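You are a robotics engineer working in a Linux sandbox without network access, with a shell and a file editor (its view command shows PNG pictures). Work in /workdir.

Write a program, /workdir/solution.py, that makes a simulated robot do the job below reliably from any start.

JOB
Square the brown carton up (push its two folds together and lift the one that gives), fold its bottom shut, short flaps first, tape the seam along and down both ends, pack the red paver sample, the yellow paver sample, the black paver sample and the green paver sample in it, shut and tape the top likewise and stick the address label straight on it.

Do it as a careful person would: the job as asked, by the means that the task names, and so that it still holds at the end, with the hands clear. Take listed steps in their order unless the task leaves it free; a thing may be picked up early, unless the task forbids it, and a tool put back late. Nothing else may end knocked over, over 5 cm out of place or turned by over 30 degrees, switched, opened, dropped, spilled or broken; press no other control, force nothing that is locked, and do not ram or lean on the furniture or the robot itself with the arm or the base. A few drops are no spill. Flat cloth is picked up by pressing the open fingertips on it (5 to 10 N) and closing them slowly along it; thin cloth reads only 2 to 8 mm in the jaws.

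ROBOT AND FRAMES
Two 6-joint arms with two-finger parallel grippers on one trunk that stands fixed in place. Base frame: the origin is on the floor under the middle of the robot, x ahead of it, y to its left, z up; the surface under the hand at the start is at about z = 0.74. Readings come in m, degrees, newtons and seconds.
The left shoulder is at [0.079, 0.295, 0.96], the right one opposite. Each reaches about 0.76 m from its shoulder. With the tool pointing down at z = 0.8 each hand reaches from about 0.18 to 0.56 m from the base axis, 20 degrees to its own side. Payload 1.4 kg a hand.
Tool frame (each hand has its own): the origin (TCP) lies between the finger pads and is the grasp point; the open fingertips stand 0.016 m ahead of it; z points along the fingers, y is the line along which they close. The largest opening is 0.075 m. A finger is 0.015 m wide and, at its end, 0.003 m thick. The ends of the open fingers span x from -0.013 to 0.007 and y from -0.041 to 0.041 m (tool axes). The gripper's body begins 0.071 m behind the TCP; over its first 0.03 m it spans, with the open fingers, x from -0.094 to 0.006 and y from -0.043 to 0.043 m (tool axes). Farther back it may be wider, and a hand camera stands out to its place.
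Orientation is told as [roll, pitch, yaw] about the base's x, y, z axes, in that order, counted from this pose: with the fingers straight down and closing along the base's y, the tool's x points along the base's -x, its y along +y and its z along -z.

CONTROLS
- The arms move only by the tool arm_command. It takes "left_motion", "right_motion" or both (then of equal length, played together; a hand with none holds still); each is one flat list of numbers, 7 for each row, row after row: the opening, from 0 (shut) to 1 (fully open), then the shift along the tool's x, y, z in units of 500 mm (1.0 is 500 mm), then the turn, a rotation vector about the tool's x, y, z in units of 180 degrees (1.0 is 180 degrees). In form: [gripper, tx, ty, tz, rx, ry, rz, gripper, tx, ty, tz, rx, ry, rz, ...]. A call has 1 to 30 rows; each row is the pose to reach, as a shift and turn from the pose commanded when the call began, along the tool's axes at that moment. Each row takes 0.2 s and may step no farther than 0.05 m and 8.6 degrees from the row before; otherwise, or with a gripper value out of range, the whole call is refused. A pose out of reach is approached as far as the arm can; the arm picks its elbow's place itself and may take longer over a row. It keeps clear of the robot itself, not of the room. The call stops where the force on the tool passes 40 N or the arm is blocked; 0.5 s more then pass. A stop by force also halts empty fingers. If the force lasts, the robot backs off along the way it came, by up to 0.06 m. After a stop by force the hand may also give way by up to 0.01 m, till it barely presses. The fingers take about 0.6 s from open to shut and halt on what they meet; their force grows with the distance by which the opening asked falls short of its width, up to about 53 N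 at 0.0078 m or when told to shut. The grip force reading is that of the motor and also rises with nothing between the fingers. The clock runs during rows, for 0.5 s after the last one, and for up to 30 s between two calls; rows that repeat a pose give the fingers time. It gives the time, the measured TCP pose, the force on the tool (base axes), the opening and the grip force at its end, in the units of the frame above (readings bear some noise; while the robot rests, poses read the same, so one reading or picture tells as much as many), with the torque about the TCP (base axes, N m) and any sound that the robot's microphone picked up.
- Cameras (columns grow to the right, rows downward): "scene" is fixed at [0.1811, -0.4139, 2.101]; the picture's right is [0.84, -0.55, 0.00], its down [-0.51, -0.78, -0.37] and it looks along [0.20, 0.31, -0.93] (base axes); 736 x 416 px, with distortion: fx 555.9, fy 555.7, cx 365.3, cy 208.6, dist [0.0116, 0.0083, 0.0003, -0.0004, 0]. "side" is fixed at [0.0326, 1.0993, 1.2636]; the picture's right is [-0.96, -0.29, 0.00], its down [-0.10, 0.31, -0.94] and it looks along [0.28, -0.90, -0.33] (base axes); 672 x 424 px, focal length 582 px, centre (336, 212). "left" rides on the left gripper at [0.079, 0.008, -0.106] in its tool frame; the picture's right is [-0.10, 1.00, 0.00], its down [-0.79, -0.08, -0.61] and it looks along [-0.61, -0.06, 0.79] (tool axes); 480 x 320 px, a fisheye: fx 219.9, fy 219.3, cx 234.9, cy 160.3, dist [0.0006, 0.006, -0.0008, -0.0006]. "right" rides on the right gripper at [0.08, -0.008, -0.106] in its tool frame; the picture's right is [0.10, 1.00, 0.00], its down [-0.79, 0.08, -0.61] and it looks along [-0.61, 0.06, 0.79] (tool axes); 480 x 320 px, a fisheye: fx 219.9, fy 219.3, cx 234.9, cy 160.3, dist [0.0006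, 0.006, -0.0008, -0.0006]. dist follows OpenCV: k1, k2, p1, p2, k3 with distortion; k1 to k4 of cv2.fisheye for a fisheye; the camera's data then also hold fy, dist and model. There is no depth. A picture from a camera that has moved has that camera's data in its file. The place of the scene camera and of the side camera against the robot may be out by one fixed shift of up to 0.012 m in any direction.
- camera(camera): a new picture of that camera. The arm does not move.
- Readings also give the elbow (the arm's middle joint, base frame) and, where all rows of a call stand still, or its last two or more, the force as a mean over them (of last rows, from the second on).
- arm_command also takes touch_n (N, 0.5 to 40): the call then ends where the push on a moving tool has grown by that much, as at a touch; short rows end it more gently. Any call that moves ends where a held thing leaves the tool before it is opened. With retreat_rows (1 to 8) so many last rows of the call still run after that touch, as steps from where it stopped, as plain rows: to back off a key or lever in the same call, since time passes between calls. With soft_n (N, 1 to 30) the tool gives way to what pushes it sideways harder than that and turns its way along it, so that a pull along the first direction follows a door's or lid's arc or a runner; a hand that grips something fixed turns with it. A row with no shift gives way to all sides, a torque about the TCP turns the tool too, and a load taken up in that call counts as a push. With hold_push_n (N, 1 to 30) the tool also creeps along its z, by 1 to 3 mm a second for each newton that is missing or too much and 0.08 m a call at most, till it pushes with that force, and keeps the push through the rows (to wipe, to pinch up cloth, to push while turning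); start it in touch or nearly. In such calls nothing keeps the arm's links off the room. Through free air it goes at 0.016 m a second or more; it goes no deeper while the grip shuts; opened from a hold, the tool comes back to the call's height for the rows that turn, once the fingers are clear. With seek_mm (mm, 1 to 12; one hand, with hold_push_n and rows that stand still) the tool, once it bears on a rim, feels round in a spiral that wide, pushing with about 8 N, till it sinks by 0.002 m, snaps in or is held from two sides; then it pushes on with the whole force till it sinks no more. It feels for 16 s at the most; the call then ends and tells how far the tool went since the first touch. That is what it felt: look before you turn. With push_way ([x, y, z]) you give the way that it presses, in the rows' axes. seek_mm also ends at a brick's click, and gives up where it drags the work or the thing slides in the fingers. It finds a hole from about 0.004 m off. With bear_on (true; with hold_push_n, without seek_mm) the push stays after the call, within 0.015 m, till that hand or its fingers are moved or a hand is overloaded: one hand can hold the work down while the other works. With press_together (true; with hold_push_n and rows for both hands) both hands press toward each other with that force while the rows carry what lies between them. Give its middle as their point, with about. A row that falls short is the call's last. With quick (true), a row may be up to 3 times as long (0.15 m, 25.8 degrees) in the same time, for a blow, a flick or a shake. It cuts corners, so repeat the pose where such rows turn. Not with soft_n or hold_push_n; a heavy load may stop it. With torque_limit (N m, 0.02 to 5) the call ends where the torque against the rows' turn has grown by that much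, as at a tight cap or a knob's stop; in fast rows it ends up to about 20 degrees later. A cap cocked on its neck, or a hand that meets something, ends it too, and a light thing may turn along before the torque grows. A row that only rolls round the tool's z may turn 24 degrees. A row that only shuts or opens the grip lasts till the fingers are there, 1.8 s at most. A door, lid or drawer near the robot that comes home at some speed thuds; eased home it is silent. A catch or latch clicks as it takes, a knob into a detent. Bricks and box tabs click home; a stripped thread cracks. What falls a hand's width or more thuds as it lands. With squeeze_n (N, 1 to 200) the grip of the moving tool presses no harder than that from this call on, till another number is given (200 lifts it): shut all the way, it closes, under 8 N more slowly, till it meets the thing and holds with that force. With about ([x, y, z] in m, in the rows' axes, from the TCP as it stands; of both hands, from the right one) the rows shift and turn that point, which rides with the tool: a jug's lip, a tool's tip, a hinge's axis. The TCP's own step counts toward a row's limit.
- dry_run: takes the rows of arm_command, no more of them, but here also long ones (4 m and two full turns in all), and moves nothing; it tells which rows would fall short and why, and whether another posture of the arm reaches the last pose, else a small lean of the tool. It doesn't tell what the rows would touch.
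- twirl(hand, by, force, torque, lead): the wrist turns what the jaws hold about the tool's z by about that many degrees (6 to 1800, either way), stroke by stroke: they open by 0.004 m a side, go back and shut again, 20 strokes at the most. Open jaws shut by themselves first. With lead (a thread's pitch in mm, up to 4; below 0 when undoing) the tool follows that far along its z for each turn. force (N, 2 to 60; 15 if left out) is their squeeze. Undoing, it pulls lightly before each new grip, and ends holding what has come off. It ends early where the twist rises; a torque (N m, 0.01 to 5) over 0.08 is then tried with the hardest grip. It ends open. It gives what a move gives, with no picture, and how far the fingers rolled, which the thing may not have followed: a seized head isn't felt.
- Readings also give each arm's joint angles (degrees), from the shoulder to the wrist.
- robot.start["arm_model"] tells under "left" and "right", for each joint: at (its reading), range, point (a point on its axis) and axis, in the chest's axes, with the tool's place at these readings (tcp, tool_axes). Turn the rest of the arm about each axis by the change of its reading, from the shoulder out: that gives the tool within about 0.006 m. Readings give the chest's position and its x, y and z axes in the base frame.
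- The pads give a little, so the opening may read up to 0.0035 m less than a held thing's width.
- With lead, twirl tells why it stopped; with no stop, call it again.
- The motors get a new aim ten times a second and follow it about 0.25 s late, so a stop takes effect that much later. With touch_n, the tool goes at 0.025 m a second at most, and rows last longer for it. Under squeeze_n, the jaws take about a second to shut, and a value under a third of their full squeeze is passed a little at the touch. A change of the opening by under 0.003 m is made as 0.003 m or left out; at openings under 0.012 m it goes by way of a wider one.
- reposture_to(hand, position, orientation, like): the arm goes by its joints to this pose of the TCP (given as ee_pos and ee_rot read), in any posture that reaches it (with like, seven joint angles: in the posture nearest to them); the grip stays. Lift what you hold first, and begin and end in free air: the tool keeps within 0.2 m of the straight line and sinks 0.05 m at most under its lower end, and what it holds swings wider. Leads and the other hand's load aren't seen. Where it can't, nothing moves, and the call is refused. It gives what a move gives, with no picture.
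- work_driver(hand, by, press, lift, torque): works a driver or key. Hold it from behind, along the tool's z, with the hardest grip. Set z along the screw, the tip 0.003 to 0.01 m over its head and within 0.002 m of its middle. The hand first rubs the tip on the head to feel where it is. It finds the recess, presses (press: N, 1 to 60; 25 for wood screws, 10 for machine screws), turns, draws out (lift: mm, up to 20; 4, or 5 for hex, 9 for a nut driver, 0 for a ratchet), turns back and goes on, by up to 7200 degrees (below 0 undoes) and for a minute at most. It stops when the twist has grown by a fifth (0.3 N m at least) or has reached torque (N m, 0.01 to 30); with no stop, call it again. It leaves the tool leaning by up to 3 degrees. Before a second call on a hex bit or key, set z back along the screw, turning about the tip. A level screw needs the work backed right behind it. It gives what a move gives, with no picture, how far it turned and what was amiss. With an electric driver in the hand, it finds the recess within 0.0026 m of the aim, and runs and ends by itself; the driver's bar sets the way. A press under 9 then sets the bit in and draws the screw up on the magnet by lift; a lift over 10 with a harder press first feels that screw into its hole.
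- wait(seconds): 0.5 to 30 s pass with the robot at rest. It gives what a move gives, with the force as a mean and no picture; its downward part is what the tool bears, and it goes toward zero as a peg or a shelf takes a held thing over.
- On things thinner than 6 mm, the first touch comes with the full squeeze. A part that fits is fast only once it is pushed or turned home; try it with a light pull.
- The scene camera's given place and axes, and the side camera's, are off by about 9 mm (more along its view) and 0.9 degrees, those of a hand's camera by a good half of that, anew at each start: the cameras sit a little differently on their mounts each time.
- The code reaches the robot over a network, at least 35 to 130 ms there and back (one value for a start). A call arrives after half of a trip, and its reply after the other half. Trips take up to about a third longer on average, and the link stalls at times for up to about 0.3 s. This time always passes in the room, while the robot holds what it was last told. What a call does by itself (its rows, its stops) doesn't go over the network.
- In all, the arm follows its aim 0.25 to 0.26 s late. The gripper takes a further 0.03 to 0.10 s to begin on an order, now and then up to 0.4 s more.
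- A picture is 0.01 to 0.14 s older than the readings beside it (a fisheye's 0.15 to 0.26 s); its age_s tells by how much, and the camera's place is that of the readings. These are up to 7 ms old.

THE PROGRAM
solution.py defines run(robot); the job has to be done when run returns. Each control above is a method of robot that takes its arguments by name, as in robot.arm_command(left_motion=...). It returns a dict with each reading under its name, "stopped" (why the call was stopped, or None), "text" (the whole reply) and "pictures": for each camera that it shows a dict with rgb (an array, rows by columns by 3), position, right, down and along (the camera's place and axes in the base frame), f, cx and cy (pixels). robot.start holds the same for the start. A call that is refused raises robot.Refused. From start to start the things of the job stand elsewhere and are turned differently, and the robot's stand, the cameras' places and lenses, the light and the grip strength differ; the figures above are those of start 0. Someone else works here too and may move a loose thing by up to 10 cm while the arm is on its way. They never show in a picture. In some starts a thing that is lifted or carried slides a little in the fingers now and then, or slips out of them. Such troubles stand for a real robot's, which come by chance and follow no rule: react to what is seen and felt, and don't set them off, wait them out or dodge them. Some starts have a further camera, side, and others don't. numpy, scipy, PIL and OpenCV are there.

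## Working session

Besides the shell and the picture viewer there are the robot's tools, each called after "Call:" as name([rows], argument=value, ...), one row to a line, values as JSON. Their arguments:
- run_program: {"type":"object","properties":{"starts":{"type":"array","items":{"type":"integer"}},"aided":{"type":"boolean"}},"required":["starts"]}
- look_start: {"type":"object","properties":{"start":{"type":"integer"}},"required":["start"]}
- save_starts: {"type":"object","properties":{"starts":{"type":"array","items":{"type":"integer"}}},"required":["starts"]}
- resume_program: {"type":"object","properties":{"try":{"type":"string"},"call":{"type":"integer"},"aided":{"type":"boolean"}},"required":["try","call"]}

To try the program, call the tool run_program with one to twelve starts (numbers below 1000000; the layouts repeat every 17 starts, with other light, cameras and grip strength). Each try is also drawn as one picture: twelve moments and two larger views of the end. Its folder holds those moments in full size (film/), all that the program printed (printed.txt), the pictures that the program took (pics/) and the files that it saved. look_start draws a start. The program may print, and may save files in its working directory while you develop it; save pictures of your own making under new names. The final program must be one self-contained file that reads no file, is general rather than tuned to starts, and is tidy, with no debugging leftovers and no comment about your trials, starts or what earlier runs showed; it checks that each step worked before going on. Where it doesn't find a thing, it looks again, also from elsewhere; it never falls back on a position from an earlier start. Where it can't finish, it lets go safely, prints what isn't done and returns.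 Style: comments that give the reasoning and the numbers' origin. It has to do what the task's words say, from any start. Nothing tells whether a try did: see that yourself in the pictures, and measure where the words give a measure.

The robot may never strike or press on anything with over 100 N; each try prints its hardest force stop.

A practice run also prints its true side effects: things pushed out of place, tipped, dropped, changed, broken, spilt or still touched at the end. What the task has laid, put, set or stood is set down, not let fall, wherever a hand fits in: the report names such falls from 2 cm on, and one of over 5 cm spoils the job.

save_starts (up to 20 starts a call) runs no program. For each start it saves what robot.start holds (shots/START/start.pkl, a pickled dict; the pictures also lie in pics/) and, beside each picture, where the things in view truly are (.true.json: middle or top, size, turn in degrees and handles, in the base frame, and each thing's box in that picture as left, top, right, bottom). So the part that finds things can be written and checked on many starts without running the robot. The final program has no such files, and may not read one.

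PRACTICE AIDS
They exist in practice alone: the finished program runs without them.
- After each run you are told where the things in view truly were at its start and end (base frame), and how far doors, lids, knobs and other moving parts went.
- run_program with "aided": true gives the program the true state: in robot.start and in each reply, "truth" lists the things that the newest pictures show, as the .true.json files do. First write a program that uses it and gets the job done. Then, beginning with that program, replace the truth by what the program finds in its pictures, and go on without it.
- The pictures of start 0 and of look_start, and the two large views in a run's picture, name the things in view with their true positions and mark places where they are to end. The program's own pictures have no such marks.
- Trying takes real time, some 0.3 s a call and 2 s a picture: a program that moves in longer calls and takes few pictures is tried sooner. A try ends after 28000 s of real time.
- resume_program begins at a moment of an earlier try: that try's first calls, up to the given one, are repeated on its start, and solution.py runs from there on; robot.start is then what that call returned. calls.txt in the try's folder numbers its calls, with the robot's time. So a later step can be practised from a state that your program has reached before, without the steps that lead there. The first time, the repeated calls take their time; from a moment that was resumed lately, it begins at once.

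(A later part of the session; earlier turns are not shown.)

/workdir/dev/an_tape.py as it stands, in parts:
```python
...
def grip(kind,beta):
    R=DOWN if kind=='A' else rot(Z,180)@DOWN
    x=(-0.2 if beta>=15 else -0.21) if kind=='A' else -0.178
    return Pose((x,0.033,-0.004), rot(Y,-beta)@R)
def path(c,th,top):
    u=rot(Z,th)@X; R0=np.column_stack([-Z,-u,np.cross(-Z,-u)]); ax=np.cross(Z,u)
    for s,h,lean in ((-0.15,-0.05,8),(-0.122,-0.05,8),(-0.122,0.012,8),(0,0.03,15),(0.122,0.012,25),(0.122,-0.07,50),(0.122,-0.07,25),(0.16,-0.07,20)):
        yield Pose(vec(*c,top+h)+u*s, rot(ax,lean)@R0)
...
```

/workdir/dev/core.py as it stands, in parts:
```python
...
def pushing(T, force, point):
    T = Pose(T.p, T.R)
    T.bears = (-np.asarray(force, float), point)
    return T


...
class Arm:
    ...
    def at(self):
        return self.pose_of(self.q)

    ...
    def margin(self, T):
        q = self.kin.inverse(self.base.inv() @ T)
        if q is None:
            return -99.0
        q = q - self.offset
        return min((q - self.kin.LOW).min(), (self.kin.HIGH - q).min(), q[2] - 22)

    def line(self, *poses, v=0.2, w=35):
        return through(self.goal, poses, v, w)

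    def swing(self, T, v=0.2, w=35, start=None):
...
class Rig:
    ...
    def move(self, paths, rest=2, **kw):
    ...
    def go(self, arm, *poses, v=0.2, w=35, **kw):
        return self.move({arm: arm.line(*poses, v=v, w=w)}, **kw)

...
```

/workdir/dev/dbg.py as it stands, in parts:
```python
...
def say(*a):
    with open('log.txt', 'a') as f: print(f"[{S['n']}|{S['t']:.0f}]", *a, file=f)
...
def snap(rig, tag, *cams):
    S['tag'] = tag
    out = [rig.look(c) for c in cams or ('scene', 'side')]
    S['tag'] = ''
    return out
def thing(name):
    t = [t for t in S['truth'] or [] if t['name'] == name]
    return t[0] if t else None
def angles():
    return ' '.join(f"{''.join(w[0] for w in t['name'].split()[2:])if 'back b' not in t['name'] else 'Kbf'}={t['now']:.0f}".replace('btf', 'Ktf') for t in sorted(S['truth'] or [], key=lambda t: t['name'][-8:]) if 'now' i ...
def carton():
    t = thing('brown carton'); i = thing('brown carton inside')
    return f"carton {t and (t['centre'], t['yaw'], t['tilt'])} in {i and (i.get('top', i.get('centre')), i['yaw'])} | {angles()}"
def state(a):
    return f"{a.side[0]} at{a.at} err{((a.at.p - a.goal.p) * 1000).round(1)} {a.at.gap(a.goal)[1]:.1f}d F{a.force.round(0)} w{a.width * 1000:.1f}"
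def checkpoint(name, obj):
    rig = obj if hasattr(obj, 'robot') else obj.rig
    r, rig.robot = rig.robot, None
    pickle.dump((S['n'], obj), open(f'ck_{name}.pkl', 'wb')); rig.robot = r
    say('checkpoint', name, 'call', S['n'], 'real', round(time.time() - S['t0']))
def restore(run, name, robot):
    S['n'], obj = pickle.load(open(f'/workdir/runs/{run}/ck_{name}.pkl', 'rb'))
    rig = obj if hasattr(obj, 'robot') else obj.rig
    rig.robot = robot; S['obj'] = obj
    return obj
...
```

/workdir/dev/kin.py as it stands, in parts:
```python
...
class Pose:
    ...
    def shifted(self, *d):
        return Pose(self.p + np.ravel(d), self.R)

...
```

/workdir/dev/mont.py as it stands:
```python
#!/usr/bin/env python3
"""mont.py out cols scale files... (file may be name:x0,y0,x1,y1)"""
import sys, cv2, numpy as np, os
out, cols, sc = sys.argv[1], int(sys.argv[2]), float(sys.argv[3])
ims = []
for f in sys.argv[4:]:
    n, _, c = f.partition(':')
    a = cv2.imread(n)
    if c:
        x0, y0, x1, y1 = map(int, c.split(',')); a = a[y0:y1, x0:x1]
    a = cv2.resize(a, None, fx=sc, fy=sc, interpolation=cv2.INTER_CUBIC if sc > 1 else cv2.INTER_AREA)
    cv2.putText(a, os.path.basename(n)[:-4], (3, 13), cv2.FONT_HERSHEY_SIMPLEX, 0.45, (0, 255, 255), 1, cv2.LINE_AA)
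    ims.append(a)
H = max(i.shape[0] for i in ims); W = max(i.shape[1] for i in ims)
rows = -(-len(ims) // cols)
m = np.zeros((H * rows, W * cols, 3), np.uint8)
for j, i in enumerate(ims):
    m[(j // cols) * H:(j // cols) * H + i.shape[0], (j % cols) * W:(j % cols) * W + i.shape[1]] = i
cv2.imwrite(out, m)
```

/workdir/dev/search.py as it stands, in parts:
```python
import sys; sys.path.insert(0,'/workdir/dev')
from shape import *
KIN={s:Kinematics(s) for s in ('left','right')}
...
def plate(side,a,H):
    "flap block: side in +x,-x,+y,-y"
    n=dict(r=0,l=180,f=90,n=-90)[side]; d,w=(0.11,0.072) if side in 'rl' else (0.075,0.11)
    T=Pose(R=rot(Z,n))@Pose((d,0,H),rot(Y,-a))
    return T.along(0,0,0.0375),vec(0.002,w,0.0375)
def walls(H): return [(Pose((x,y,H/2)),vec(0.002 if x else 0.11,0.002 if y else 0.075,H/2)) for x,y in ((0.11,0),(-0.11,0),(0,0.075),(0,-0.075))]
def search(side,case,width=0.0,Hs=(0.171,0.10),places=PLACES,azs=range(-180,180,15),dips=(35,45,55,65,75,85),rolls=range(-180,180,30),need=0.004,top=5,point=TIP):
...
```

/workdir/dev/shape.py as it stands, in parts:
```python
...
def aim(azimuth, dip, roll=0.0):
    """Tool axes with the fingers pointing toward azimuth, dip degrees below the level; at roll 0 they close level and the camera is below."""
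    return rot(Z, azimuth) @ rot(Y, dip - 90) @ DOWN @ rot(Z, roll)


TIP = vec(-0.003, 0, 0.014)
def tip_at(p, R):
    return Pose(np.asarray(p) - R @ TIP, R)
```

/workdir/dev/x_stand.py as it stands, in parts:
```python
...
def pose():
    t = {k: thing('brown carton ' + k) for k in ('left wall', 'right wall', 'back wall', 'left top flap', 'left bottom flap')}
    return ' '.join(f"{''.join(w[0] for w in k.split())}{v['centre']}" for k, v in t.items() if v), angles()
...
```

```bash
cd /workdir; cat > solution.py <<'E'
import sys
sys.path.insert(0, '/workdir/dev')
from shape import *
from dbg import *
def body():
    a, b = (thing('brown carton ' + k) for k in ('left wall', 'right wall'))
    if not (a and b): return None
    a, b = a['centre'], b['centre']; d = np.subtract(b, a); c = (np.add(a, b)) / 2
    return Pose((c[0], c[1], 0.74), rot(Z, np.degrees(np.arctan2(d[1], d[0]))))
@guarded
def run(robot):
    rig = restore('024_start9', 'stood', robot); L, R = rig.arms
    B = Pose((0.424, -0.10, 0.74), rot(Z, -60)); H = 0.171
    def arc(n, a, R3, r=0.05, w=0.0, off=0.005, f=0.0):
        d = 0.11 if n % 180 == 0 else 0.075
        P = Pose(R=rot(Z, n)) @ Pose((d, 0, H), rot(Y, -a))
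        return pushing(B @ tip_at(P @ vec(off, w, r), R3), B.R @ P.R @ vec(-f, 0, 0), TIP)
    RL, RR = aim(0, 55, 0), aim(130, 55, 15)
    L.opening = R.opening = 0
    def both(*a, v=0.06, **k):
        return rig.move({L: L.line(*[arc(180, x, RL, **k) for x in a], v=v), R: R.line(*[arc(0, x, RR, **k) for x in a], v=v)})
    rig.move({L: L.swing(arc(180, 0, RL, 0.12, off=0.03)), R: R.swing(arc(0, 0, RR, 0.12, off=0.03))})
    both(0, off=0.025, v=0.1)
    both(0, 10, 20, 30, f=2); say(state(L), state(R))
    snap(rig, 'a30', 'left', 'side'); say(angles(), body())
    both(45, 60, 75, 90, f=3); say(state(L), state(R))
    snap(rig, 'a90', 'left', 'side'); say(angles(), body())
    both(100, 110, 120, 130, f=3); say(state(L), state(R))
    snap(rig, 'a130', 'left', 'right', 'side'); say(angles(), body())
    checkpoint('deep', rig)
    both(110, 90, 70, 50, 30); 
    snap(rig, 'free', 'left', 'right', 'side'); say(angles(), body())
    checkpoint('shorts', rig)
E
```

```text
(no output)
```

Call:
resume_program(try="024_start9", call=109, aided=true)

```text
start 9: the program ran to its end; ended at 188 s after 16 calls; force stops 0; side effects: sample carton left bottom is still touched; sample carton back bottom is still touched; picture: runs/027_start9/film.png
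truly, at the start (base frame, m): brown carton middle [0.41, -0.025, 0.742], turned -90.0 degrees; paver sample middle [0.312, 0.151, 0.757], turned -53.0 degrees; brown carton inside top [0.368, -0.025, 0.818], turned -90.0 degrees; paver sample middle [0.493, 0.338, 0.757], turned -121.0 degrees; paver sample middle [0.422, 0.204, 0.757], turned -15.0 degrees; paver sample middle [0.299, 0.344, 0.757], turned 126.0 degrees; address label middle [0.53, 0.22, 0.815], turned -90.0 degrees; brown carton left bottom flap middle [0.328, 0.01, 0.748], turned to 0.0 degrees (shut 90.0, open 0.0); brown carton front bottom flap middle [0.324, -0.025, 0.742], turned to 0.0 degrees (shut 90.0, open 0.0); brown carton back bottom flap middle [0.324, -0.175, 0.751], turned to 0.0 degrees (shut 90.0, open 0.0); brown carton left wall middle [0.41, 0.01, 0.748], turned to 2.0 degrees (shut 90.0, open 0.0); brown carton back wall middle [0.41, -0.175, 0.751], turned to 178.0 degrees (shut 90.0, open 0.0); brown carton left top flap middle [0.492, 0.01, 0.748], turned to 0.0 degrees (shut 90.0, open 0.0); brown carton front top flap middle [0.496, -0.025, 0.742], turned to 0.0 degrees (shut 90.0, open 0.0); label feeder middle [0.556, 0.22, 0.777], turned -90.0 degrees; brown carton back top flap middle [0.496, -0.175, 0.751], turned to 0.0 degrees (shut 90.0, open 0.0)
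truly, at the end (base frame, m): brown carton middle [0.315, -0.102, 0.862], turned -35.0 degrees; paver sample middle [0.312, 0.151, 0.757], turned -53.0 degrees; brown carton inside top [0.354, -0.045, 0.917], turned -35.0 degrees; paver sample middle [0.493, 0.338, 0.757], turned -121.0 degrees; paver sample middle [0.422, 0.204, 0.757], turned -15.0 degrees; paver sample middle [0.299, 0.344, 0.757], turned 126.0 degrees; address label middle [0.53, 0.22, 0.815], turned -90.0 degrees; brown carton right bottom flap middle [0.471, -0.157, 0.953], turned to 1.4 degrees (shut 90.0, open 0.0); brown carton left bottom flap middle [0.291, -0.034, 0.953], turned to 7.4 degrees (shut 90.0, open 0.0); brown carton back bottom flap middle [0.461, -0.064, 0.967], turned to -20.1 degrees (shut 90.0, open 0.0); brown carton right wall middle [0.48, -0.146, 0.872], turned to 48.7 degrees (shut 90.0, open 0.0); brown carton left wall middle [0.297, -0.018, 0.873], turned to 48.7 degrees (shut 90.0, open 0.0); brown carton front bottom flap middle [0.306, -0.115, 0.947], turned to -3.0 degrees (shut 90.0, open 0.0); brown carton back wall middle [0.462, -0.063, 0.882], turned to 131.3 degrees (shut 90.0, open 0.0); brown carton left top flap middle [0.305, -0.007, 0.791], turned to 0.0 degrees (shut 90.0, open 0.0); brown carton right top flap middle [0.488, -0.135, 0.791], turned to -0.0 degrees (shut 90.0, open 0.0)
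truly, parts that move: brown carton left bottom flap turns from 90 (shut) to 0 (open) degrees: 0 at the start, 0 to 9.3 on the way, 7.4 at the end; brown carton front bottom flap turns from 90 (shut) to 0 (open) degrees: 0 at the start, -7.3 to 0 on the way, -3 at the end; brown carton back bottom flap turns from 90 (shut) to 0 (open) degrees: 0 at the start, -20.1 to 0 on the way, -20.1 at the end; brown carton left wall turns from 90 (shut) to 0 (open) degrees: 2 at the start, 2 to 73.6 on the way, 48.7 at the end; brown carton back wall turns from 90 (shut) to 0 (open) degrees: 178 at the start, 106.4 to 178 on the way, 131.3 at the end; brown carton left top flap turns from 90 (shut) to 0 (open) degrees: 0 at the start, 0 to 0 on the way, 0 at the end; brown carton front top flap turns from 90 (shut) to 0 (open) degrees: 0 at the start, 0 to 0 on the way, 0 at the end; brown carton back top flap turns from 90 (shut) to 0 (open) degrees: 0 at the start, -2.6 to 0 on the way, -2.6 at the end
```

```bash
cd /workdir; d=$(ls -d runs/*|tail -1); cat $d/log.txt; python dev/mont.py v/a.png 4 0.75 $d/p*.png
```

```text
[112|179] l at(0.3717 -0.0107 0.9668 | -0.1 -34.8 -59.4) err[-2.4  2.9  0.3] 0.6d F[-5.  4. -1.] w0.0 r at(0.4647 -0.1893 0.9600 | 10.8 -32.8 51.3) err[ 0.3 -2.5 -6.6] 1.0d F[ 4. -2.  1.] w0.0
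[114|179] bw=129 lw=51 rw=51 rbf=4 lbf=6 Kbf=-5 fbf=-2 rtf=-0 ltf=0 (0.3890 -0.1055 0.7400 | -180.0 0.0 141.4)
[115|182] l at(0.3900 -0.0363 0.9491 | 0.3 -37.1 -58.4) err[ 1.2  2.7 23.3] 2.8d F[-5.  4.  8.] w0.0 r at(0.4488 -0.1706 0.9188 | 10.0 -31.6 50.6) err[-0.9 -9.1 -7. ] 2.5d F[1. 0. 2.] w0.0
[117|182] bw=149 lw=31 rw=31 rbf=10 lbf=7 fbf=-5 Kbf=-16 rtf=-0 Ktf=-1 (0.3980 -0.0960 0.7400 | 180.0 0.0 146.7)
[118|184] l at(0.3922 -0.0449 0.9397 | -0.1 -41.9 -59.6) err[  7.7 -13.2  47.2] 6.9d F[-4.  4. 14.] w0.0 r at(0.4631 -0.1779 0.8963 | 7.1 -34.2 52.9) err[ 9.1 -9.1  3.8] 2.8d F[-1. -2.  4.] w0.0
[121|184] bw=154 lw=26 rw=26 rbf=11 lbf=9 fbf=-7 Kbf=-19 rtf=-0 Ktf=-3 (0.3995 -0.0965 0.7400 | 180.0 0.0 147.5)
[121|184] checkpoint deep call 121 real 43
[125|188] bw=131 lw=49 rw=49 rbf=1 lbf=7 Kbf=-20 fbf=-3 ltf=0 rtf=-0 (0.3885 -0.0820 0.7400 | 180.0 0.0 145.0)
[125|188] checkpoint shorts call 125 real 57
[125|188] end real 57
```

View /workdir/v/a.png

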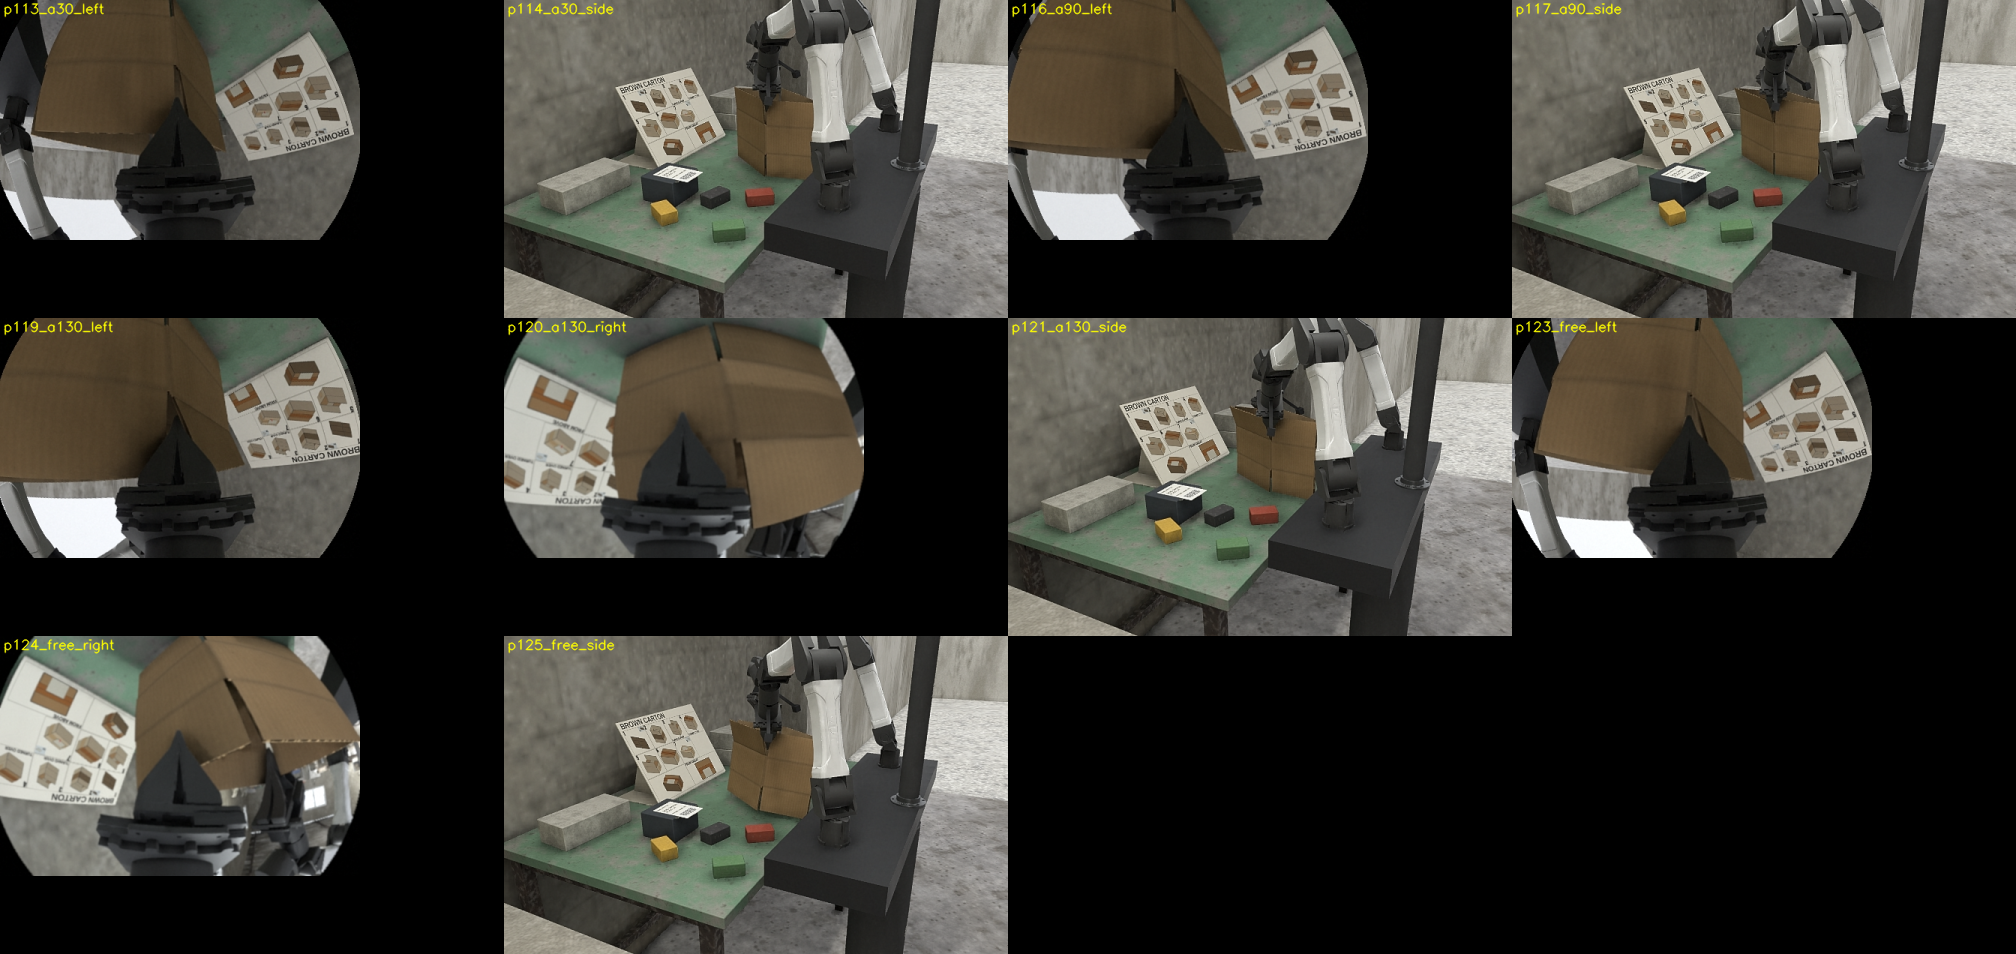

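```bash
cd /workdir
cat > solution.py <<'E'
import sys
sys.path.insert(0, '/workdir/dev')
from shape import *
from dbg import *
def body():
    a, b = (thing('brown carton ' + k) for k in ('left wall', 'right wall'))
    if not (a and b): return None
    a, b = a['centre'], b['centre']; d = np.subtract(b, a); c = (np.add(a, b)) / 2
    return Pose((c[0], c[1], 0.74), rot(Z, np.degrees(np.arctan2(d[1], d[0]))))
@guarded
def run(robot):
    rig = restore('024_start9', 'stood', robot); L, R = rig.arms
    B = Pose((0.415, -0.0805, 0.74), rot(Z, -60)); H = 0.171
    def arc(n, a, R3, r=0.05, w=0.0, off=0.005, f=0.0):
        d = 0.11 if n % 180 == 0 else 0.075
        P = Pose(R=rot(Z, n)) @ Pose((d, 0, H), rot(Y, -a))
        return pushing(B @ tip_at(P @ vec(off, w, r), R3), B.R @ P.R @ vec(-f, 0, 0), TIP)
    RL, RR = aim(0, 48, 0), aim(130, 55, 15)
    G = B @ Pose((-0.05, -0.075, H + 0.055), aim(0, 55, 0))
    L.opening = 0.5; R.opening = 0
    say([int(L.margin(T)) for T in (G, G.shifted(0, 0, 0.05), arc(180, 0, RL), arc(180, 135, RL))], [int(R.margin(arc(0, a, RR, off=o))) for a, o in ((0, 0.045), (0, 0), (135, 0))])
    rig.move({L: L.swing(G.shifted(0, 0, 0.05)), R: R.swing(arc(0, 0, RR, 0.11, off=0.05))})
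    rig.move({L: L.line(G, v=0.1), R: R.line(arc(0, 0, RR, off=0.045), v=0.1)}); rig.grip(L, 0); say(state(L))
    rig.go(R, arc(0, 0, RR, off=0.02, f=1), arc(0, 15, RR, f=2), arc(0, 30, RR, f=2.5), v=0.05); say(state(L), state(R))
    snap(rig, 'a30', 'left', 'right'); say(angles(), body())
    rig.go(R, *[arc(0, a, RR, f=4) for a in (45, 60, 75, 90)], v=0.05); say(state(L), state(R))
    snap(rig, 'a90', 'left', 'scene'); say(angles(), body())
    checkpoint('one', rig)
    rig.grip(L, 0.3); rig.go(L, G.shifted(0, 0, 0.05), v=0.1); L.opening = 0
    rig.go(L, arc(180, 0, RL, 0.11, off=0.03), arc(180, 0, RL, off=0.025), v=0.15)
    snap(rig, 'l0', 'left'); say(angles(), body())
    rig.go(L, *[arc(180, a, RL, f=min(4, 1 + a / 20)) for a in (0, 15, 30, 45, 60, 75, 90)], v=0.05); say(state(L), state(R))
    snap(rig, 'l90', 'left', 'scene'); say(angles(), body())
    def both(*a, v=0.05, **k):
        return rig.move({L: L.line(*[arc(180, x, RL, **k) for x in a], v=v), R: R.line(*[arc(0, x, RR, **k) for x in a], v=v)})
    both(100, 110, 120, 130, f=4); say(state(L), state(R))
    snap(rig, 'a130', 'left', 'right'); say(angles(), body())
    checkpoint('deep', rig)
    both(110, 90, 70, 50, 30); 
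    snap(rig, 'free', 'left', 'right', 'scene'); say(angles(), body())
    checkpoint('shorts', rig)
E
```

```text
(no output)
```

Call:
resume_program(try="024_start9", call=109, aided=true)

```text
start 9: the program ran to its end; ended at 201 s after 23 calls; force stops 0; side effects: none; picture: runs/028_start9/film.png
truly, at the start (base frame, m): brown carton middle [0.41, -0.025, 0.742], turned -90.0 degrees; paver sample middle [0.312, 0.151, 0.757], turned -53.0 degrees; brown carton inside top [0.368, -0.025, 0.818], turned -90.0 degrees; paver sample middle [0.493, 0.338, 0.757], turned -121.0 degrees; paver sample middle [0.422, 0.204, 0.757], turned -15.0 degrees; paver sample middle [0.299, 0.344, 0.757], turned 126.0 degrees; address label middle [0.53, 0.22, 0.815], turned -90.0 degrees; brown carton left bottom flap middle [0.328, 0.01, 0.748], turned to 0.0 degrees (shut 90.0, open 0.0); brown carton front bottom flap middle [0.324, -0.025, 0.742], turned to 0.0 degrees (shut 90.0, open 0.0); brown carton back bottom flap middle [0.324, -0.175, 0.751], turned to 0.0 degrees (shut 90.0, open 0.0); brown carton left wall middle [0.41, 0.01, 0.748], turned to 2.0 degrees (shut 90.0, open 0.0); brown carton back wall middle [0.41, -0.175, 0.751], turned to 178.0 degrees (shut 90.0, open 0.0); brown carton left top flap middle [0.492, 0.01, 0.748], turned to 0.0 degrees (shut 90.0, open 0.0); brown carton front top flap middle [0.496, -0.025, 0.742], turned to 0.0 degrees (shut 90.0, open 0.0); label feeder middle [0.556, 0.22, 0.777], turned -90.0 degrees; brown carton back top flap middle [0.496, -0.175, 0.751], turned to 0.0 degrees (shut 90.0, open 0.0)
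truly, at the end (base frame, m): brown carton middle [0.302, -0.081, 0.864], turned -60.0 degrees; paver sample middle [0.312, 0.151, 0.757], turned -53.0 degrees; brown carton inside top [0.369, -0.043, 0.906], turned -60.0 degrees; paver sample middle [0.493, 0.338, 0.757], turned -121.0 degrees; paver sample middle [0.422, 0.204, 0.757], turned -15.0 degrees; paver sample middle [0.299, 0.344, 0.757], turned 126.0 degrees; address label middle [0.53, 0.22, 0.815], turned -90.0 degrees; brown carton right bottom flap middle [0.422, -0.135, 0.946], turned to 1.4 degrees (shut 90.0, open 0.0); brown carton left bottom flap middle [0.31, 0.058, 0.946], turned to -0.5 degrees (shut 90.0, open 0.0); brown carton back bottom flap middle [0.433, 0.006, 0.95], turned to -5.1 degrees (shut 90.0, open 0.0); brown carton front bottom flap middle [0.302, -0.081, 0.95], turned to -0.2 degrees (shut 90.0, open 0.0); brown carton right wall middle [0.422, -0.135, 0.864], turned to 93.6 degrees (shut 90.0, open 0.0); brown carton left wall middle [0.31, 0.058, 0.864], turned to 93.6 degrees (shut 90.0, open 0.0); brown carton back wall middle [0.43, 0.004, 0.864], turned to 86.4 degrees (shut 90.0, open 0.0); brown carton right top flap middle [0.422, -0.135, 0.782], turned to -0.0 degrees (shut 90.0, open 0.0); brown carton left top flap middle [0.31, 0.058, 0.782], turned to 0.0 degrees (shut 90.0, open 0.0)
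truly, parts that move: brown carton left bottom flap turns from 90 (shut) to 0 (open) degrees: 0 at the start, -1.3 to 0 on the way, -0.5 at the end; brown carton front bottom flap turns from 90 (shut) to 0 (open) degrees: 0 at the start, -1.1 to 0 on the way, -0.2 at the end; brown carton back bottom flap turns from 90 (shut) to 0 (open) degrees: 0 at the start, -5.1 to 0 on the way, -5.1 at the end; brown carton left wall turns from 90 (shut) to 0 (open) degrees: 2 at the start, 2 to 112.2 on the way, 93.6 at the end; brown carton back wall turns from 90 (shut) to 0 (open) degrees: 178 at the start, 67.8 to 178 on the way, 86.4 at the end; brown carton left top flap turns from 90 (shut) to 0 (open) degrees: 0 at the start, 0 to 0 on the way, 0 at the end; brown carton front top flap turns from 90 (shut) to 0 (open) degrees: 0 at the start, 0 to 1.3 on the way, 1 at the end; brown carton back top flap turns from 90 (shut) to 0 (open) degrees: 0 at the start, 0 to 5.6 on the way, 5.6 at the end
```

```bash
cd /workdir; d=$(ls -d runs/*|tail -1); cat $d/log.txt; python dev/mont.py v/a.png 4 0.6 $d/p*.png
```

```text
[109|0] [48, 37, 59, 60] [23, 29, 52]
[112|180] l at(0.3241 -0.0756 0.9673 | -0.1 -35.5 -60.5) err[-0.9 -0.9  1.3] 0.7d F[-2.  2.  0.] w2.6
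[113|182] l at(0.3244 -0.0756 0.9677 | -0.1 -35.5 -60.1) err[-0.7 -0.9  1.7] 0.6d F[-2.  2.  0.] w2.6 r at(0.4558 -0.1678 0.9604 | 11.0 -33.1 51.1) err[ 0.4 -0.4 -6.2] 0.9d F[-0. -2. -2.] w0.0
[115|182] bw=72 lw=108 rw=108 rbf=4 fbf=-0 lbf=0 Kbf=-5 rtf=-0 ftf=1 (0.3955 -0.0645 0.7400 | -180.0 0.0 120.3)
[116|185] l at(0.3238 -0.0746 0.9673 | 0.2 -35.2 -60.7) err[-1.3  0.1  1.3] 0.6d F[-2.  4. -0.] w2.6 r at(0.4648 -0.1596 0.9321 | 2.9 -34.9 53.6) err[ 24.1 -17.6   6.3] 6.7d F[ 3. -3.  5.] w0.0
[118|185] bw=68 lw=112 rw=112 rbf=9 fbf=-1 lbf=0 Kbf=-5 rtf=-0 ftf=1 (0.3920 -0.0600 0.7400 | 180.0 0.0 120.0)
[118|185] checkpoint one call 118 real 49
[122|191] bw=76 lw=104 rw=104 rbf=6 lbf=-0 Kbf=-5 fbf=-0 rtf=-0 ftf=1 (0.3795 -0.0520 0.7400 | 180.0 0.0 119.8)
[123|195] l at(0.3694 -0.0054 0.9053 | -1.4 -37.3 -58.0) err[ -9.8  13.1 -19.1] 4.9d F[-1.  0.  0.] w0.0 r at(0.4482 -0.1489 0.9284 | 7.7 -33.9 52.5) err[ 7.5 -6.9  2.6] 2.3d F[ 1. -0.  5.] w0.0
[125|195] bw=76 lw=104 rw=104 rbf=7 lbf=-1 Kbf=-5 fbf=-0 ltf=0 Ktf=1 (0.3795 -0.0520 0.7400 | 180.0 0.0 119.8)
[126|198] l at(0.3710 -0.0002 0.8806 | 0.0 -38.5 -59.2) err[ -4.   10.9 -10.5] 3.5d F[ 4. -3.  5.] w0.0 r at(0.4615 -0.1476 0.9309 | 7.4 -38.9 52.1) err[16.5  1.7 38.4] 6.0d F[-1. -0. 18.] w0.0
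[128|198] bw=76 lw=104 rw=104 rbf=3 lbf=-0 Kbf=-5 fbf=-0 ltf=0 Ktf=6 (0.3855 -0.0480 0.7400 | 180.0 0.0 119.8)
[128|198] checkpoint deep call 128 real 94
[132|201] bw=86 lw=94 rw=94 rbf=1 lbf=-0 Kbf=-5 fbf=-0 rtf=-0 ltf=0 (0.3660 -0.0385 0.7400 | 180.0 0.0 120.1)
[132|201] checkpoint shorts call 132 real 107
[132|201] end real 107
```

View /workdir/v/a.png

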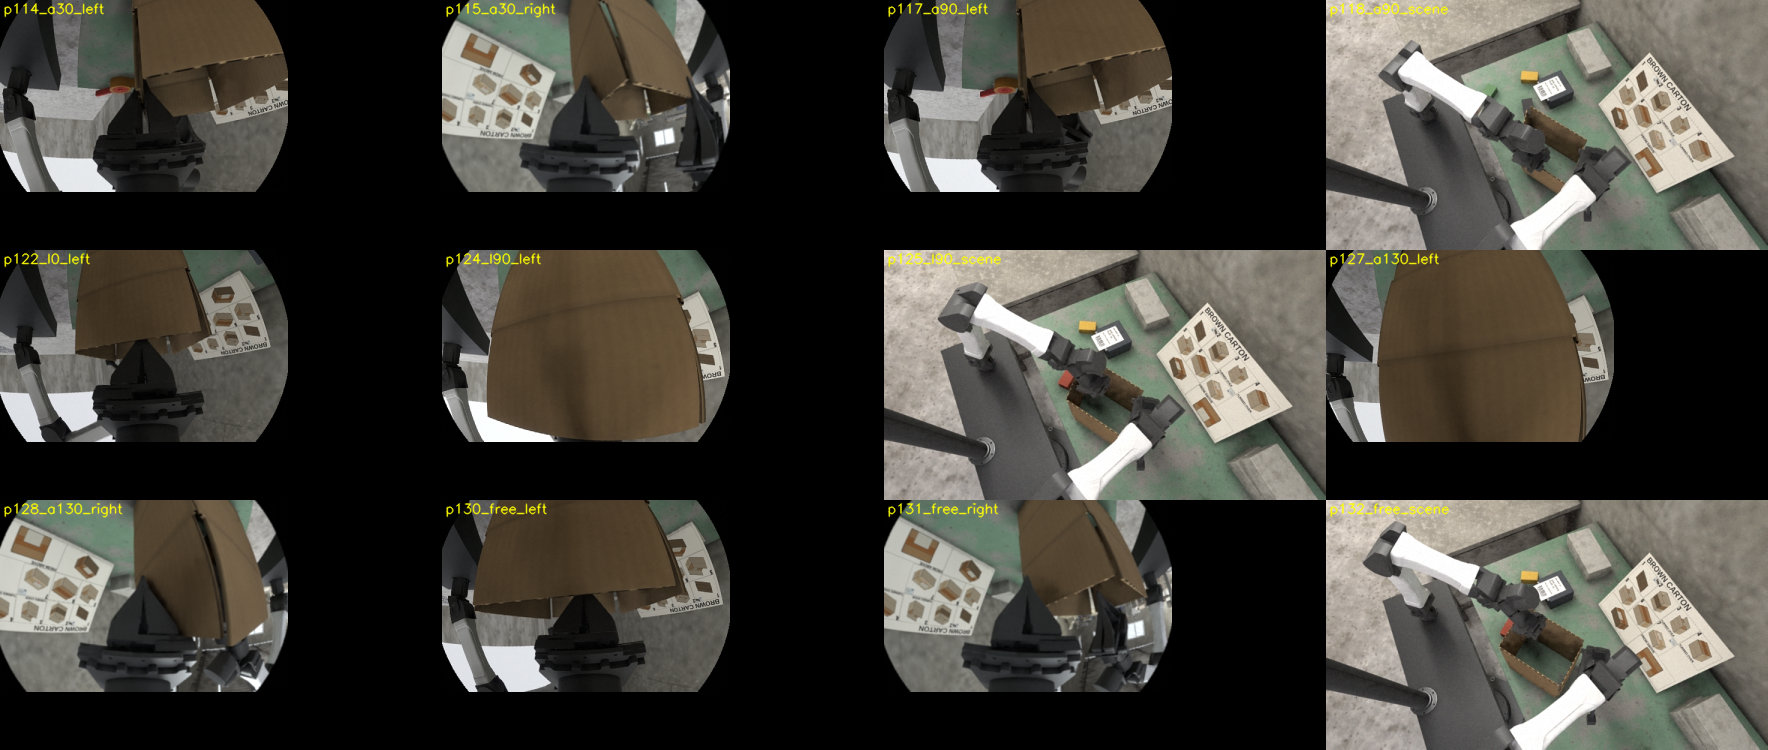

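```bash
cd /workdir; cat > /tmp/chk.py <<'E'
import sys; sys.path.insert(0,'/workdir/dev')
from search import *
P=[Pose((0.415,-0.08,0.74),rot(Z,-60)),Pose((0.44,-0.12,0.74),rot(Z,-70))]
def arc(side,a,H,r=0.05,w=0.0):
    T,_=plate(side,a,H); return T@vec(0.004,w,r-0.0375)
other=(Pose((-0.52,0,0.3)),vec(0.5,0.5,0.5))
for w in (-0.055,-0.04):
  print(search('right',lambda H:[(arc('r',a,H,0.055,w),[plate('f',0,H),plate('n',0,H),other,plate('r',max(a,8),H)]+walls(H)) for a in (0,45,90)],Hs=(0.171,),places=P,azs=range(90,210,15),dips=(45,50,55,60,65,70,75),rolls=range(-180,180,15),need=0.0))
E
python /tmp/chk.py
```

```text
[(0.06, 165, 75, 75, 1, 3), (0.01, 165, 75, 60, 1, 0), (0.01, 165, 70, 75, 0, 2)]
[(0.57, 135, 75, 45, 11, 9), (0.53, 135, 75, 60, 11, 6), (0.53, 120, 75, 30, 16, 6), (0.5, 135, 75, 30, 12, 6), (0.4, 150, 65, 60, 8, 7)]
```

```bash
cd /workdir; cat > solution.py <<'E'
import sys
sys.path.insert(0, '/workdir/dev')
from shape import *
from dbg import *
def body():
    a, b = (thing('brown carton ' + k) for k in ('left wall', 'right wall'))
    if not (a and b): return None
    a, b = a['centre'], b['centre']; d = np.subtract(b, a); c = (np.add(a, b)) / 2
    return Pose((c[0], c[1], 0.74), rot(Z, np.degrees(np.arctan2(d[1], d[0]))))
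@guarded
def run(robot):
    rig = restore('028_start9', 'one', robot); L, R = rig.arms
    B = Pose((0.415, -0.0805, 0.74), rot(Z, -60)); H = 0.171
    def arc(n, a, R3, r=0.055, w=0.0, off=0.005, f=0.0):
        d = 0.11 if n % 180 == 0 else 0.075
        P = Pose(R=rot(Z, n)) @ Pose((d, 0, H), rot(Y, -a))
        return pushing(B @ tip_at(P @ vec(off, w, r), R3), B.R @ P.R @ vec(-f, 0, 0), TIP)
    RR = aim(125, 75, 35)
    rig.go(R, arc(0, 0, aim(130, 55, 15), off=0.03), v=0.05); snap(rig, 'rest', 'left'); say(angles(), body())
    rig.go(R, arc(0, 0, RR, w=-0.04, off=0.03))
    for a in (0, 10, 20, 30, 45, 60, 75, 90):
        rig.go(R, arc(0, a, RR, w=-0.04), v=0.04); snap(rig, 'a%d' % a, 'left')
        say(a, 'tip', (B.inv() @ (R.at @ TIP) - vec(0.11, 0, H)).round(3), 'err', (B.R.T @ (R.at.p - R.goal.p) * 1000).round(), 'F', (B.R.T @ R.force).round(), angles())
    snap(rig, 'end', 'right', 'scene')
    checkpoint('one', rig)
E
```

```text
(no output)
```

Call:
resume_program(try="028_start9", call=118, aided=true)

```text
start 9: the program ran to its end; ended at 203 s after 21 calls; force stops 0; side effects: sample carton right bottom is still touched; sample carton front bottom is still touched; picture: runs/029_start9/film.png
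truly, at the start (base frame, m): brown carton middle [0.41, -0.025, 0.742], turned -90.0 degrees; paver sample middle [0.312, 0.151, 0.757], turned -53.0 degrees; brown carton inside top [0.368, -0.025, 0.818], turned -90.0 degrees; paver sample middle [0.493, 0.338, 0.757], turned -121.0 degrees; paver sample middle [0.422, 0.204, 0.757], turned -15.0 degrees; paver sample middle [0.299, 0.344, 0.757], turned 126.0 degrees; address label middle [0.53, 0.22, 0.815], turned -90.0 degrees; brown carton left bottom flap middle [0.328, 0.01, 0.748], turned to 0.0 degrees (shut 90.0, open 0.0); brown carton front bottom flap middle [0.324, -0.025, 0.742], turned to 0.0 degrees (shut 90.0, open 0.0); brown carton back bottom flap middle [0.324, -0.175, 0.751], turned to 0.0 degrees (shut 90.0, open 0.0); brown carton left wall middle [0.41, 0.01, 0.748], turned to 2.0 degrees (shut 90.0, open 0.0); brown carton back wall middle [0.41, -0.175, 0.751], turned to 178.0 degrees (shut 90.0, open 0.0); brown carton left top flap middle [0.492, 0.01, 0.748], turned to 0.0 degrees (shut 90.0, open 0.0); brown carton front top flap middle [0.496, -0.025, 0.742], turned to 0.0 degrees (shut 90.0, open 0.0); label feeder middle [0.556, 0.22, 0.777], turned -90.0 degrees; brown carton back top flap middle [0.496, -0.175, 0.751], turned to 0.0 degrees (shut 90.0, open 0.0)
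truly, at the end (base frame, m): brown carton middle [0.342, -0.121, 0.864], turned -61.0 degrees; paver sample middle [0.312, 0.151, 0.757], turned -53.0 degrees; brown carton inside top [0.409, -0.083, 0.906], turned -61.0 degrees; paver sample middle [0.493, 0.338, 0.757], turned -121.0 degrees; paver sample middle [0.422, 0.204, 0.757], turned -15.0 degrees; paver sample middle [0.299, 0.344, 0.757], turned 126.0 degrees; address label middle [0.53, 0.22, 0.815], turned -90.0 degrees; brown carton right bottom flap middle [0.446, -0.15, 0.917], turned to 76.0 degrees (shut 90.0, open 0.0); brown carton front bottom flap middle [0.342, -0.121, 0.95], turned to -0.1 degrees (shut 90.0, open 0.0); brown carton right wall middle [0.464, -0.182, 0.864], turned to 88.9 degrees (shut 90.0, open 0.0); brown carton left bottom flap middle [0.355, 0.013, 0.946], turned to 0.0 degrees (shut 90.0, open 0.0); brown carton back bottom flap middle [0.48, -0.047, 0.95], turned to -5.1 degrees (shut 90.0, open 0.0); brown carton left wall middle [0.355, 0.013, 0.864], turned to 88.9 degrees (shut 90.0, open 0.0); brown carton back wall middle [0.477, -0.048, 0.864], turned to 91.1 degrees (shut 90.0, open 0.0); brown carton right top flap middle [0.464, -0.182, 0.782], turned to -0.0 degrees (shut 90.0, open 0.0); brown carton front top flap middle [0.342, -0.121, 0.778], turned to 0.9 degrees (shut 90.0, open 0.0)
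truly, parts that move: brown carton left bottom flap turns from 90 (shut) to 0 (open) degrees: 0 at the start, 0 to 0 on the way, 0 at the end; brown carton front bottom flap turns from 90 (shut) to 0 (open) degrees: 0 at the start, -1.1 to 0 on the way, -0.1 at the end; brown carton back bottom flap turns from 90 (shut) to 0 (open) degrees: 0 at the start, -5.1 to 0 on the way, -5.1 at the end; brown carton left wall turns from 90 (shut) to 0 (open) degrees: 2 at the start, 2 to 112.2 on the way, 88.9 at the end; brown carton back wall turns from 90 (shut) to 0 (open) degrees: 178 at the start, 67.8 to 178 on the way, 91.1 at the end; brown carton left top flap turns from 90 (shut) to 0 (open) degrees: 0 at the start, 0 to 0 on the way, 0 at the end; brown carton front top flap turns from 90 (shut) to 0 (open) degrees: 0 at the start, 0 to 1.6 on the way, 0.9 at the end; brown carton back top flap turns from 90 (shut) to 0 (open) degrees: 0 at the start, 0 to 0.8 on the way, 0.4 at the end
```

```bash
cd /workdir; d=$(ls -d runs/*|tail -1); cat $d/log.txt; python dev/mont.py v/a.png 4 0.6 $d/p*a{0,30,60,90}_left.png $d/p*end*.png
```

```text
[120|188] bw=94 lw=86 rw=86 rbf=2 fbf=-0 lbf=0 Kbf=-5 ftf=2 ltf=0 (0.4110 -0.0895 0.7400 | -180.0 0.0 119.0)
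[123|192] 0 tip [ 0.01  -0.039  0.049] err [ 4.  2. -6.] F [2. 3. 0.] bw=94 lw=86 rw=86 rbf=2 fbf=-0 lbf=0 Kbf=-5 ftf=2 ltf=0
[125|194] 10 tip [ 0.005 -0.038  0.049] err [10.  2. -6.] F [2. 1. 0.] bw=94 lw=86 rw=86 rbf=5 fbf=-0 lbf=0 Kbf=-5 ftf=1 ltf=0
[127|195] 20 tip [ 0.001 -0.038  0.049] err [14.  2. -4.] F [ 2. -3. -1.] bw=91 lw=89 rw=89 rbf=8 fbf=-0 lbf=0 Kbf=-5 ftf=1 ltf=0
[129|197] 30 tip [-0.003 -0.037  0.049] err [19.  3. -1.] F [5. 2. 2.] bw=91 lw=89 rw=89 rbf=11 fbf=-0 lbf=0 Kbf=-5 ftf=1 ltf=0
[131|198] 45 tip [-0.011 -0.037  0.046] err [24.  3.  4.] F [5. 1. 3.] bw=91 lw=89 rw=89 rbf=20 fbf=-0 lbf=0 Kbf=-5 ftf=1 ltf=0
[133|200] 60 tip [-0.024 -0.036  0.037] err [20.  3.  5.] F [ 4. -1.  2.] bw=91 lw=89 rw=89 rbf=39 fbf=-0 lbf=0 Kbf=-5 ftf=1 ltf=0
[135|201] 75 tip [-0.035 -0.036  0.025] err [16.  4.  6.] F [2. 1. 4.] bw=91 lw=89 rw=89 rbf=58 fbf=-0 lbf=0 Kbf=-5 ftf=1 ltf=0
[137|203] 90 tip [-0.041 -0.036  0.012] err [13.  4.  7.] F [ 1. -2.  2.] bw=91 lw=89 rw=89 rbf=76 fbf=-0 lbf=0 Kbf=-5 ftf=1 Ktf=0
[139|203] checkpoint one call 139 real 140
[139|203] end real 140
```

View /workdir/v/a.png

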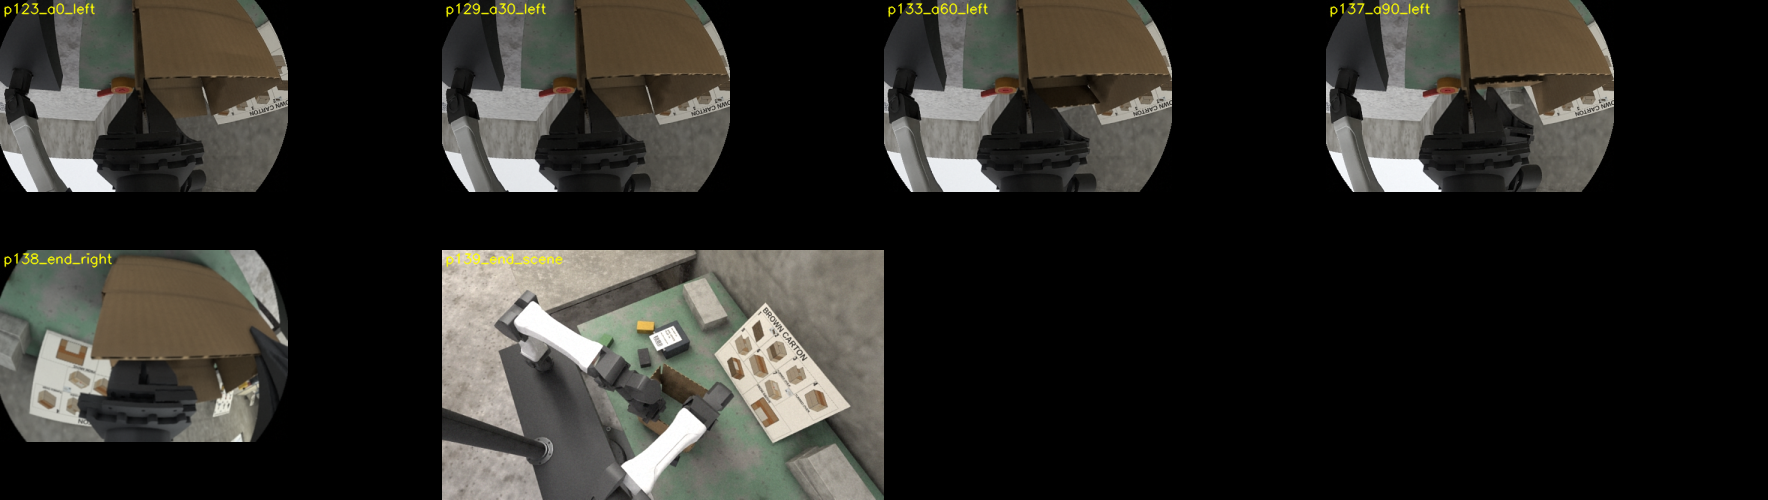

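```bash
cd /workdir
cat > /tmp/chk.py <<'E'
import sys; sys.path.insert(0,'/workdir/dev')
from search import *
P=[Pose((0.415,-0.08,0.74),rot(Z,-60)),Pose((0.44,-0.12,0.74),rot(Z,-70))]
def arc(side,a,H,r=0.05,w=0.0):
    T,_=plate(side,a,H); return T@vec(0.004,w,r-0.0375)
other=(Pose((-0.52,0,0.3)),vec(0.5,0.5,0.5))
for r,amax in ((0.04,130),(0.035,140),(0.03,150)):
  print(r,amax,search('right',lambda H:[(arc('r',a,H,r,0),[plate('f',0,H),plate('n',0,H),other,plate('r',max(a,8),H)]+walls(H)) for a in (60,90,amax)],Hs=(0.171,),places=P,azs=range(60,210,15),dips=(60,65,70,75,80,85),rolls=range(-90,91,15),need=0.0,top=3))
  print(r,amax,search('left',lambda H:[(arc('l',a,H,r,0),[plate('f',0,H),plate('n',0,H),(Pose((0.52,0,0.3)),vec(0.5,0.5,0.5)),plate('l',max(a,8),H)]+walls(H)) for a in (60,90,amax)],Hs=(0.171,),places=P,azs=range(-30,60,15),dips=(55,60,65,70,75,80,85),rolls=range(-90,91,15),need=0.0,top=3))
K=KIN['right']
for y in (-0.075,0.075):
  for az,dip in ((180,70),(180,80),(180,90),(0,80),(0,70),(0,60)):
    for roll in (0,180):
      print(y,az,dip,roll,[int(K.margin(B@Pose((0.06,y,0.226+dz),aim(az,dip,roll)))) for B in P for dz in (0,0.045)],end=' | ')
E
python /tmp/chk.py
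```

```text
0.04 130 [(1.2, 135, 70, 0, 23, 16), (1.18, 120, 75, -15, 24, 14), (1.04, 135, 75, -15, 20, 14)]
0.04 130 [(1.25, 15, 70, 15, 24, 16), (1.22, 30, 70, 0, 24, 15), (1.2, 15, 70, 0, 24, 15)]
0.035 140 [(1.19, 120, 75, -15, 24, 14), (1.07, 120, 75, -30, 26, 13), (1.06, 135, 75, -15, 21, 14)]
0.035 140 [(0.92, 30, 70, 15, 26, 11), (0.91, 45, 70, 15, 23, 11), (0.87, 0, 70, 0, 22, 10)]
0.03 150 [(1.08, 105, 75, -30, 28, 13), (1.06, 120, 80, -45, 21, 13), (1.03, 120, 80, -60, 20, 13)]
0.03 150 [(0.87, 30, 75, 30, 17, 10), (0.85, 15, 75, 15, 16, 10), (0.82, 30, 75, 15, 16, 11)]
-0.075 180 70 0 [8, -2, 9, 0] | -0.075 180 70 180 [8, -2, 10, 0] | -0.075 180 80 0 [11, 0, 12, 1] | -0.075 180 80 180 [10, 0, 12, 1] | -0.075 180 90 0 [13, 3, 13, 3] | -0.075 180 90 180 [12, 2, 13, 2] | -0.075 0 80 0 [14, 3, 13, 2] | -0.075 0 80 180 [15, 4, 13, 3] | -0.075 0 70 0 [14, 3, 12, 2] | -0.075 0 70 180 [15, 5, 13, 3] | -0.075 0 60 0 [13, 3, 11, 0] | -0.075 0 60 180 [15, 5, 12, 2] | 0.075 180 70 0 [-99, -99, -99, -99] | 0.075 180 70 180 [-99, -99, -99, -99] | 0.075 180 80 0 [-99, -99, -99, -99] | 0.075 180 80 180 [-99, -99, -99, -99] | 0.075 180 90 0 [-99, -99, -99, -99] | 0.075 180 90 180 [-99, -99, -99, -99] | 0.075 0 80 0 [-99, -99, -99, -99] | 0.075 0 80 180 [-99, -99, -99, -99] | 0.075 0 70 0 [-99, -99, -99, -99] | 0.075 0 70 180 [-99, -99, -99, -99] | 0.075 0 60 0 [-99, -99, -99, -99] | 0.075 0 60 180 [-99, -99, -99, -99] | 
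```

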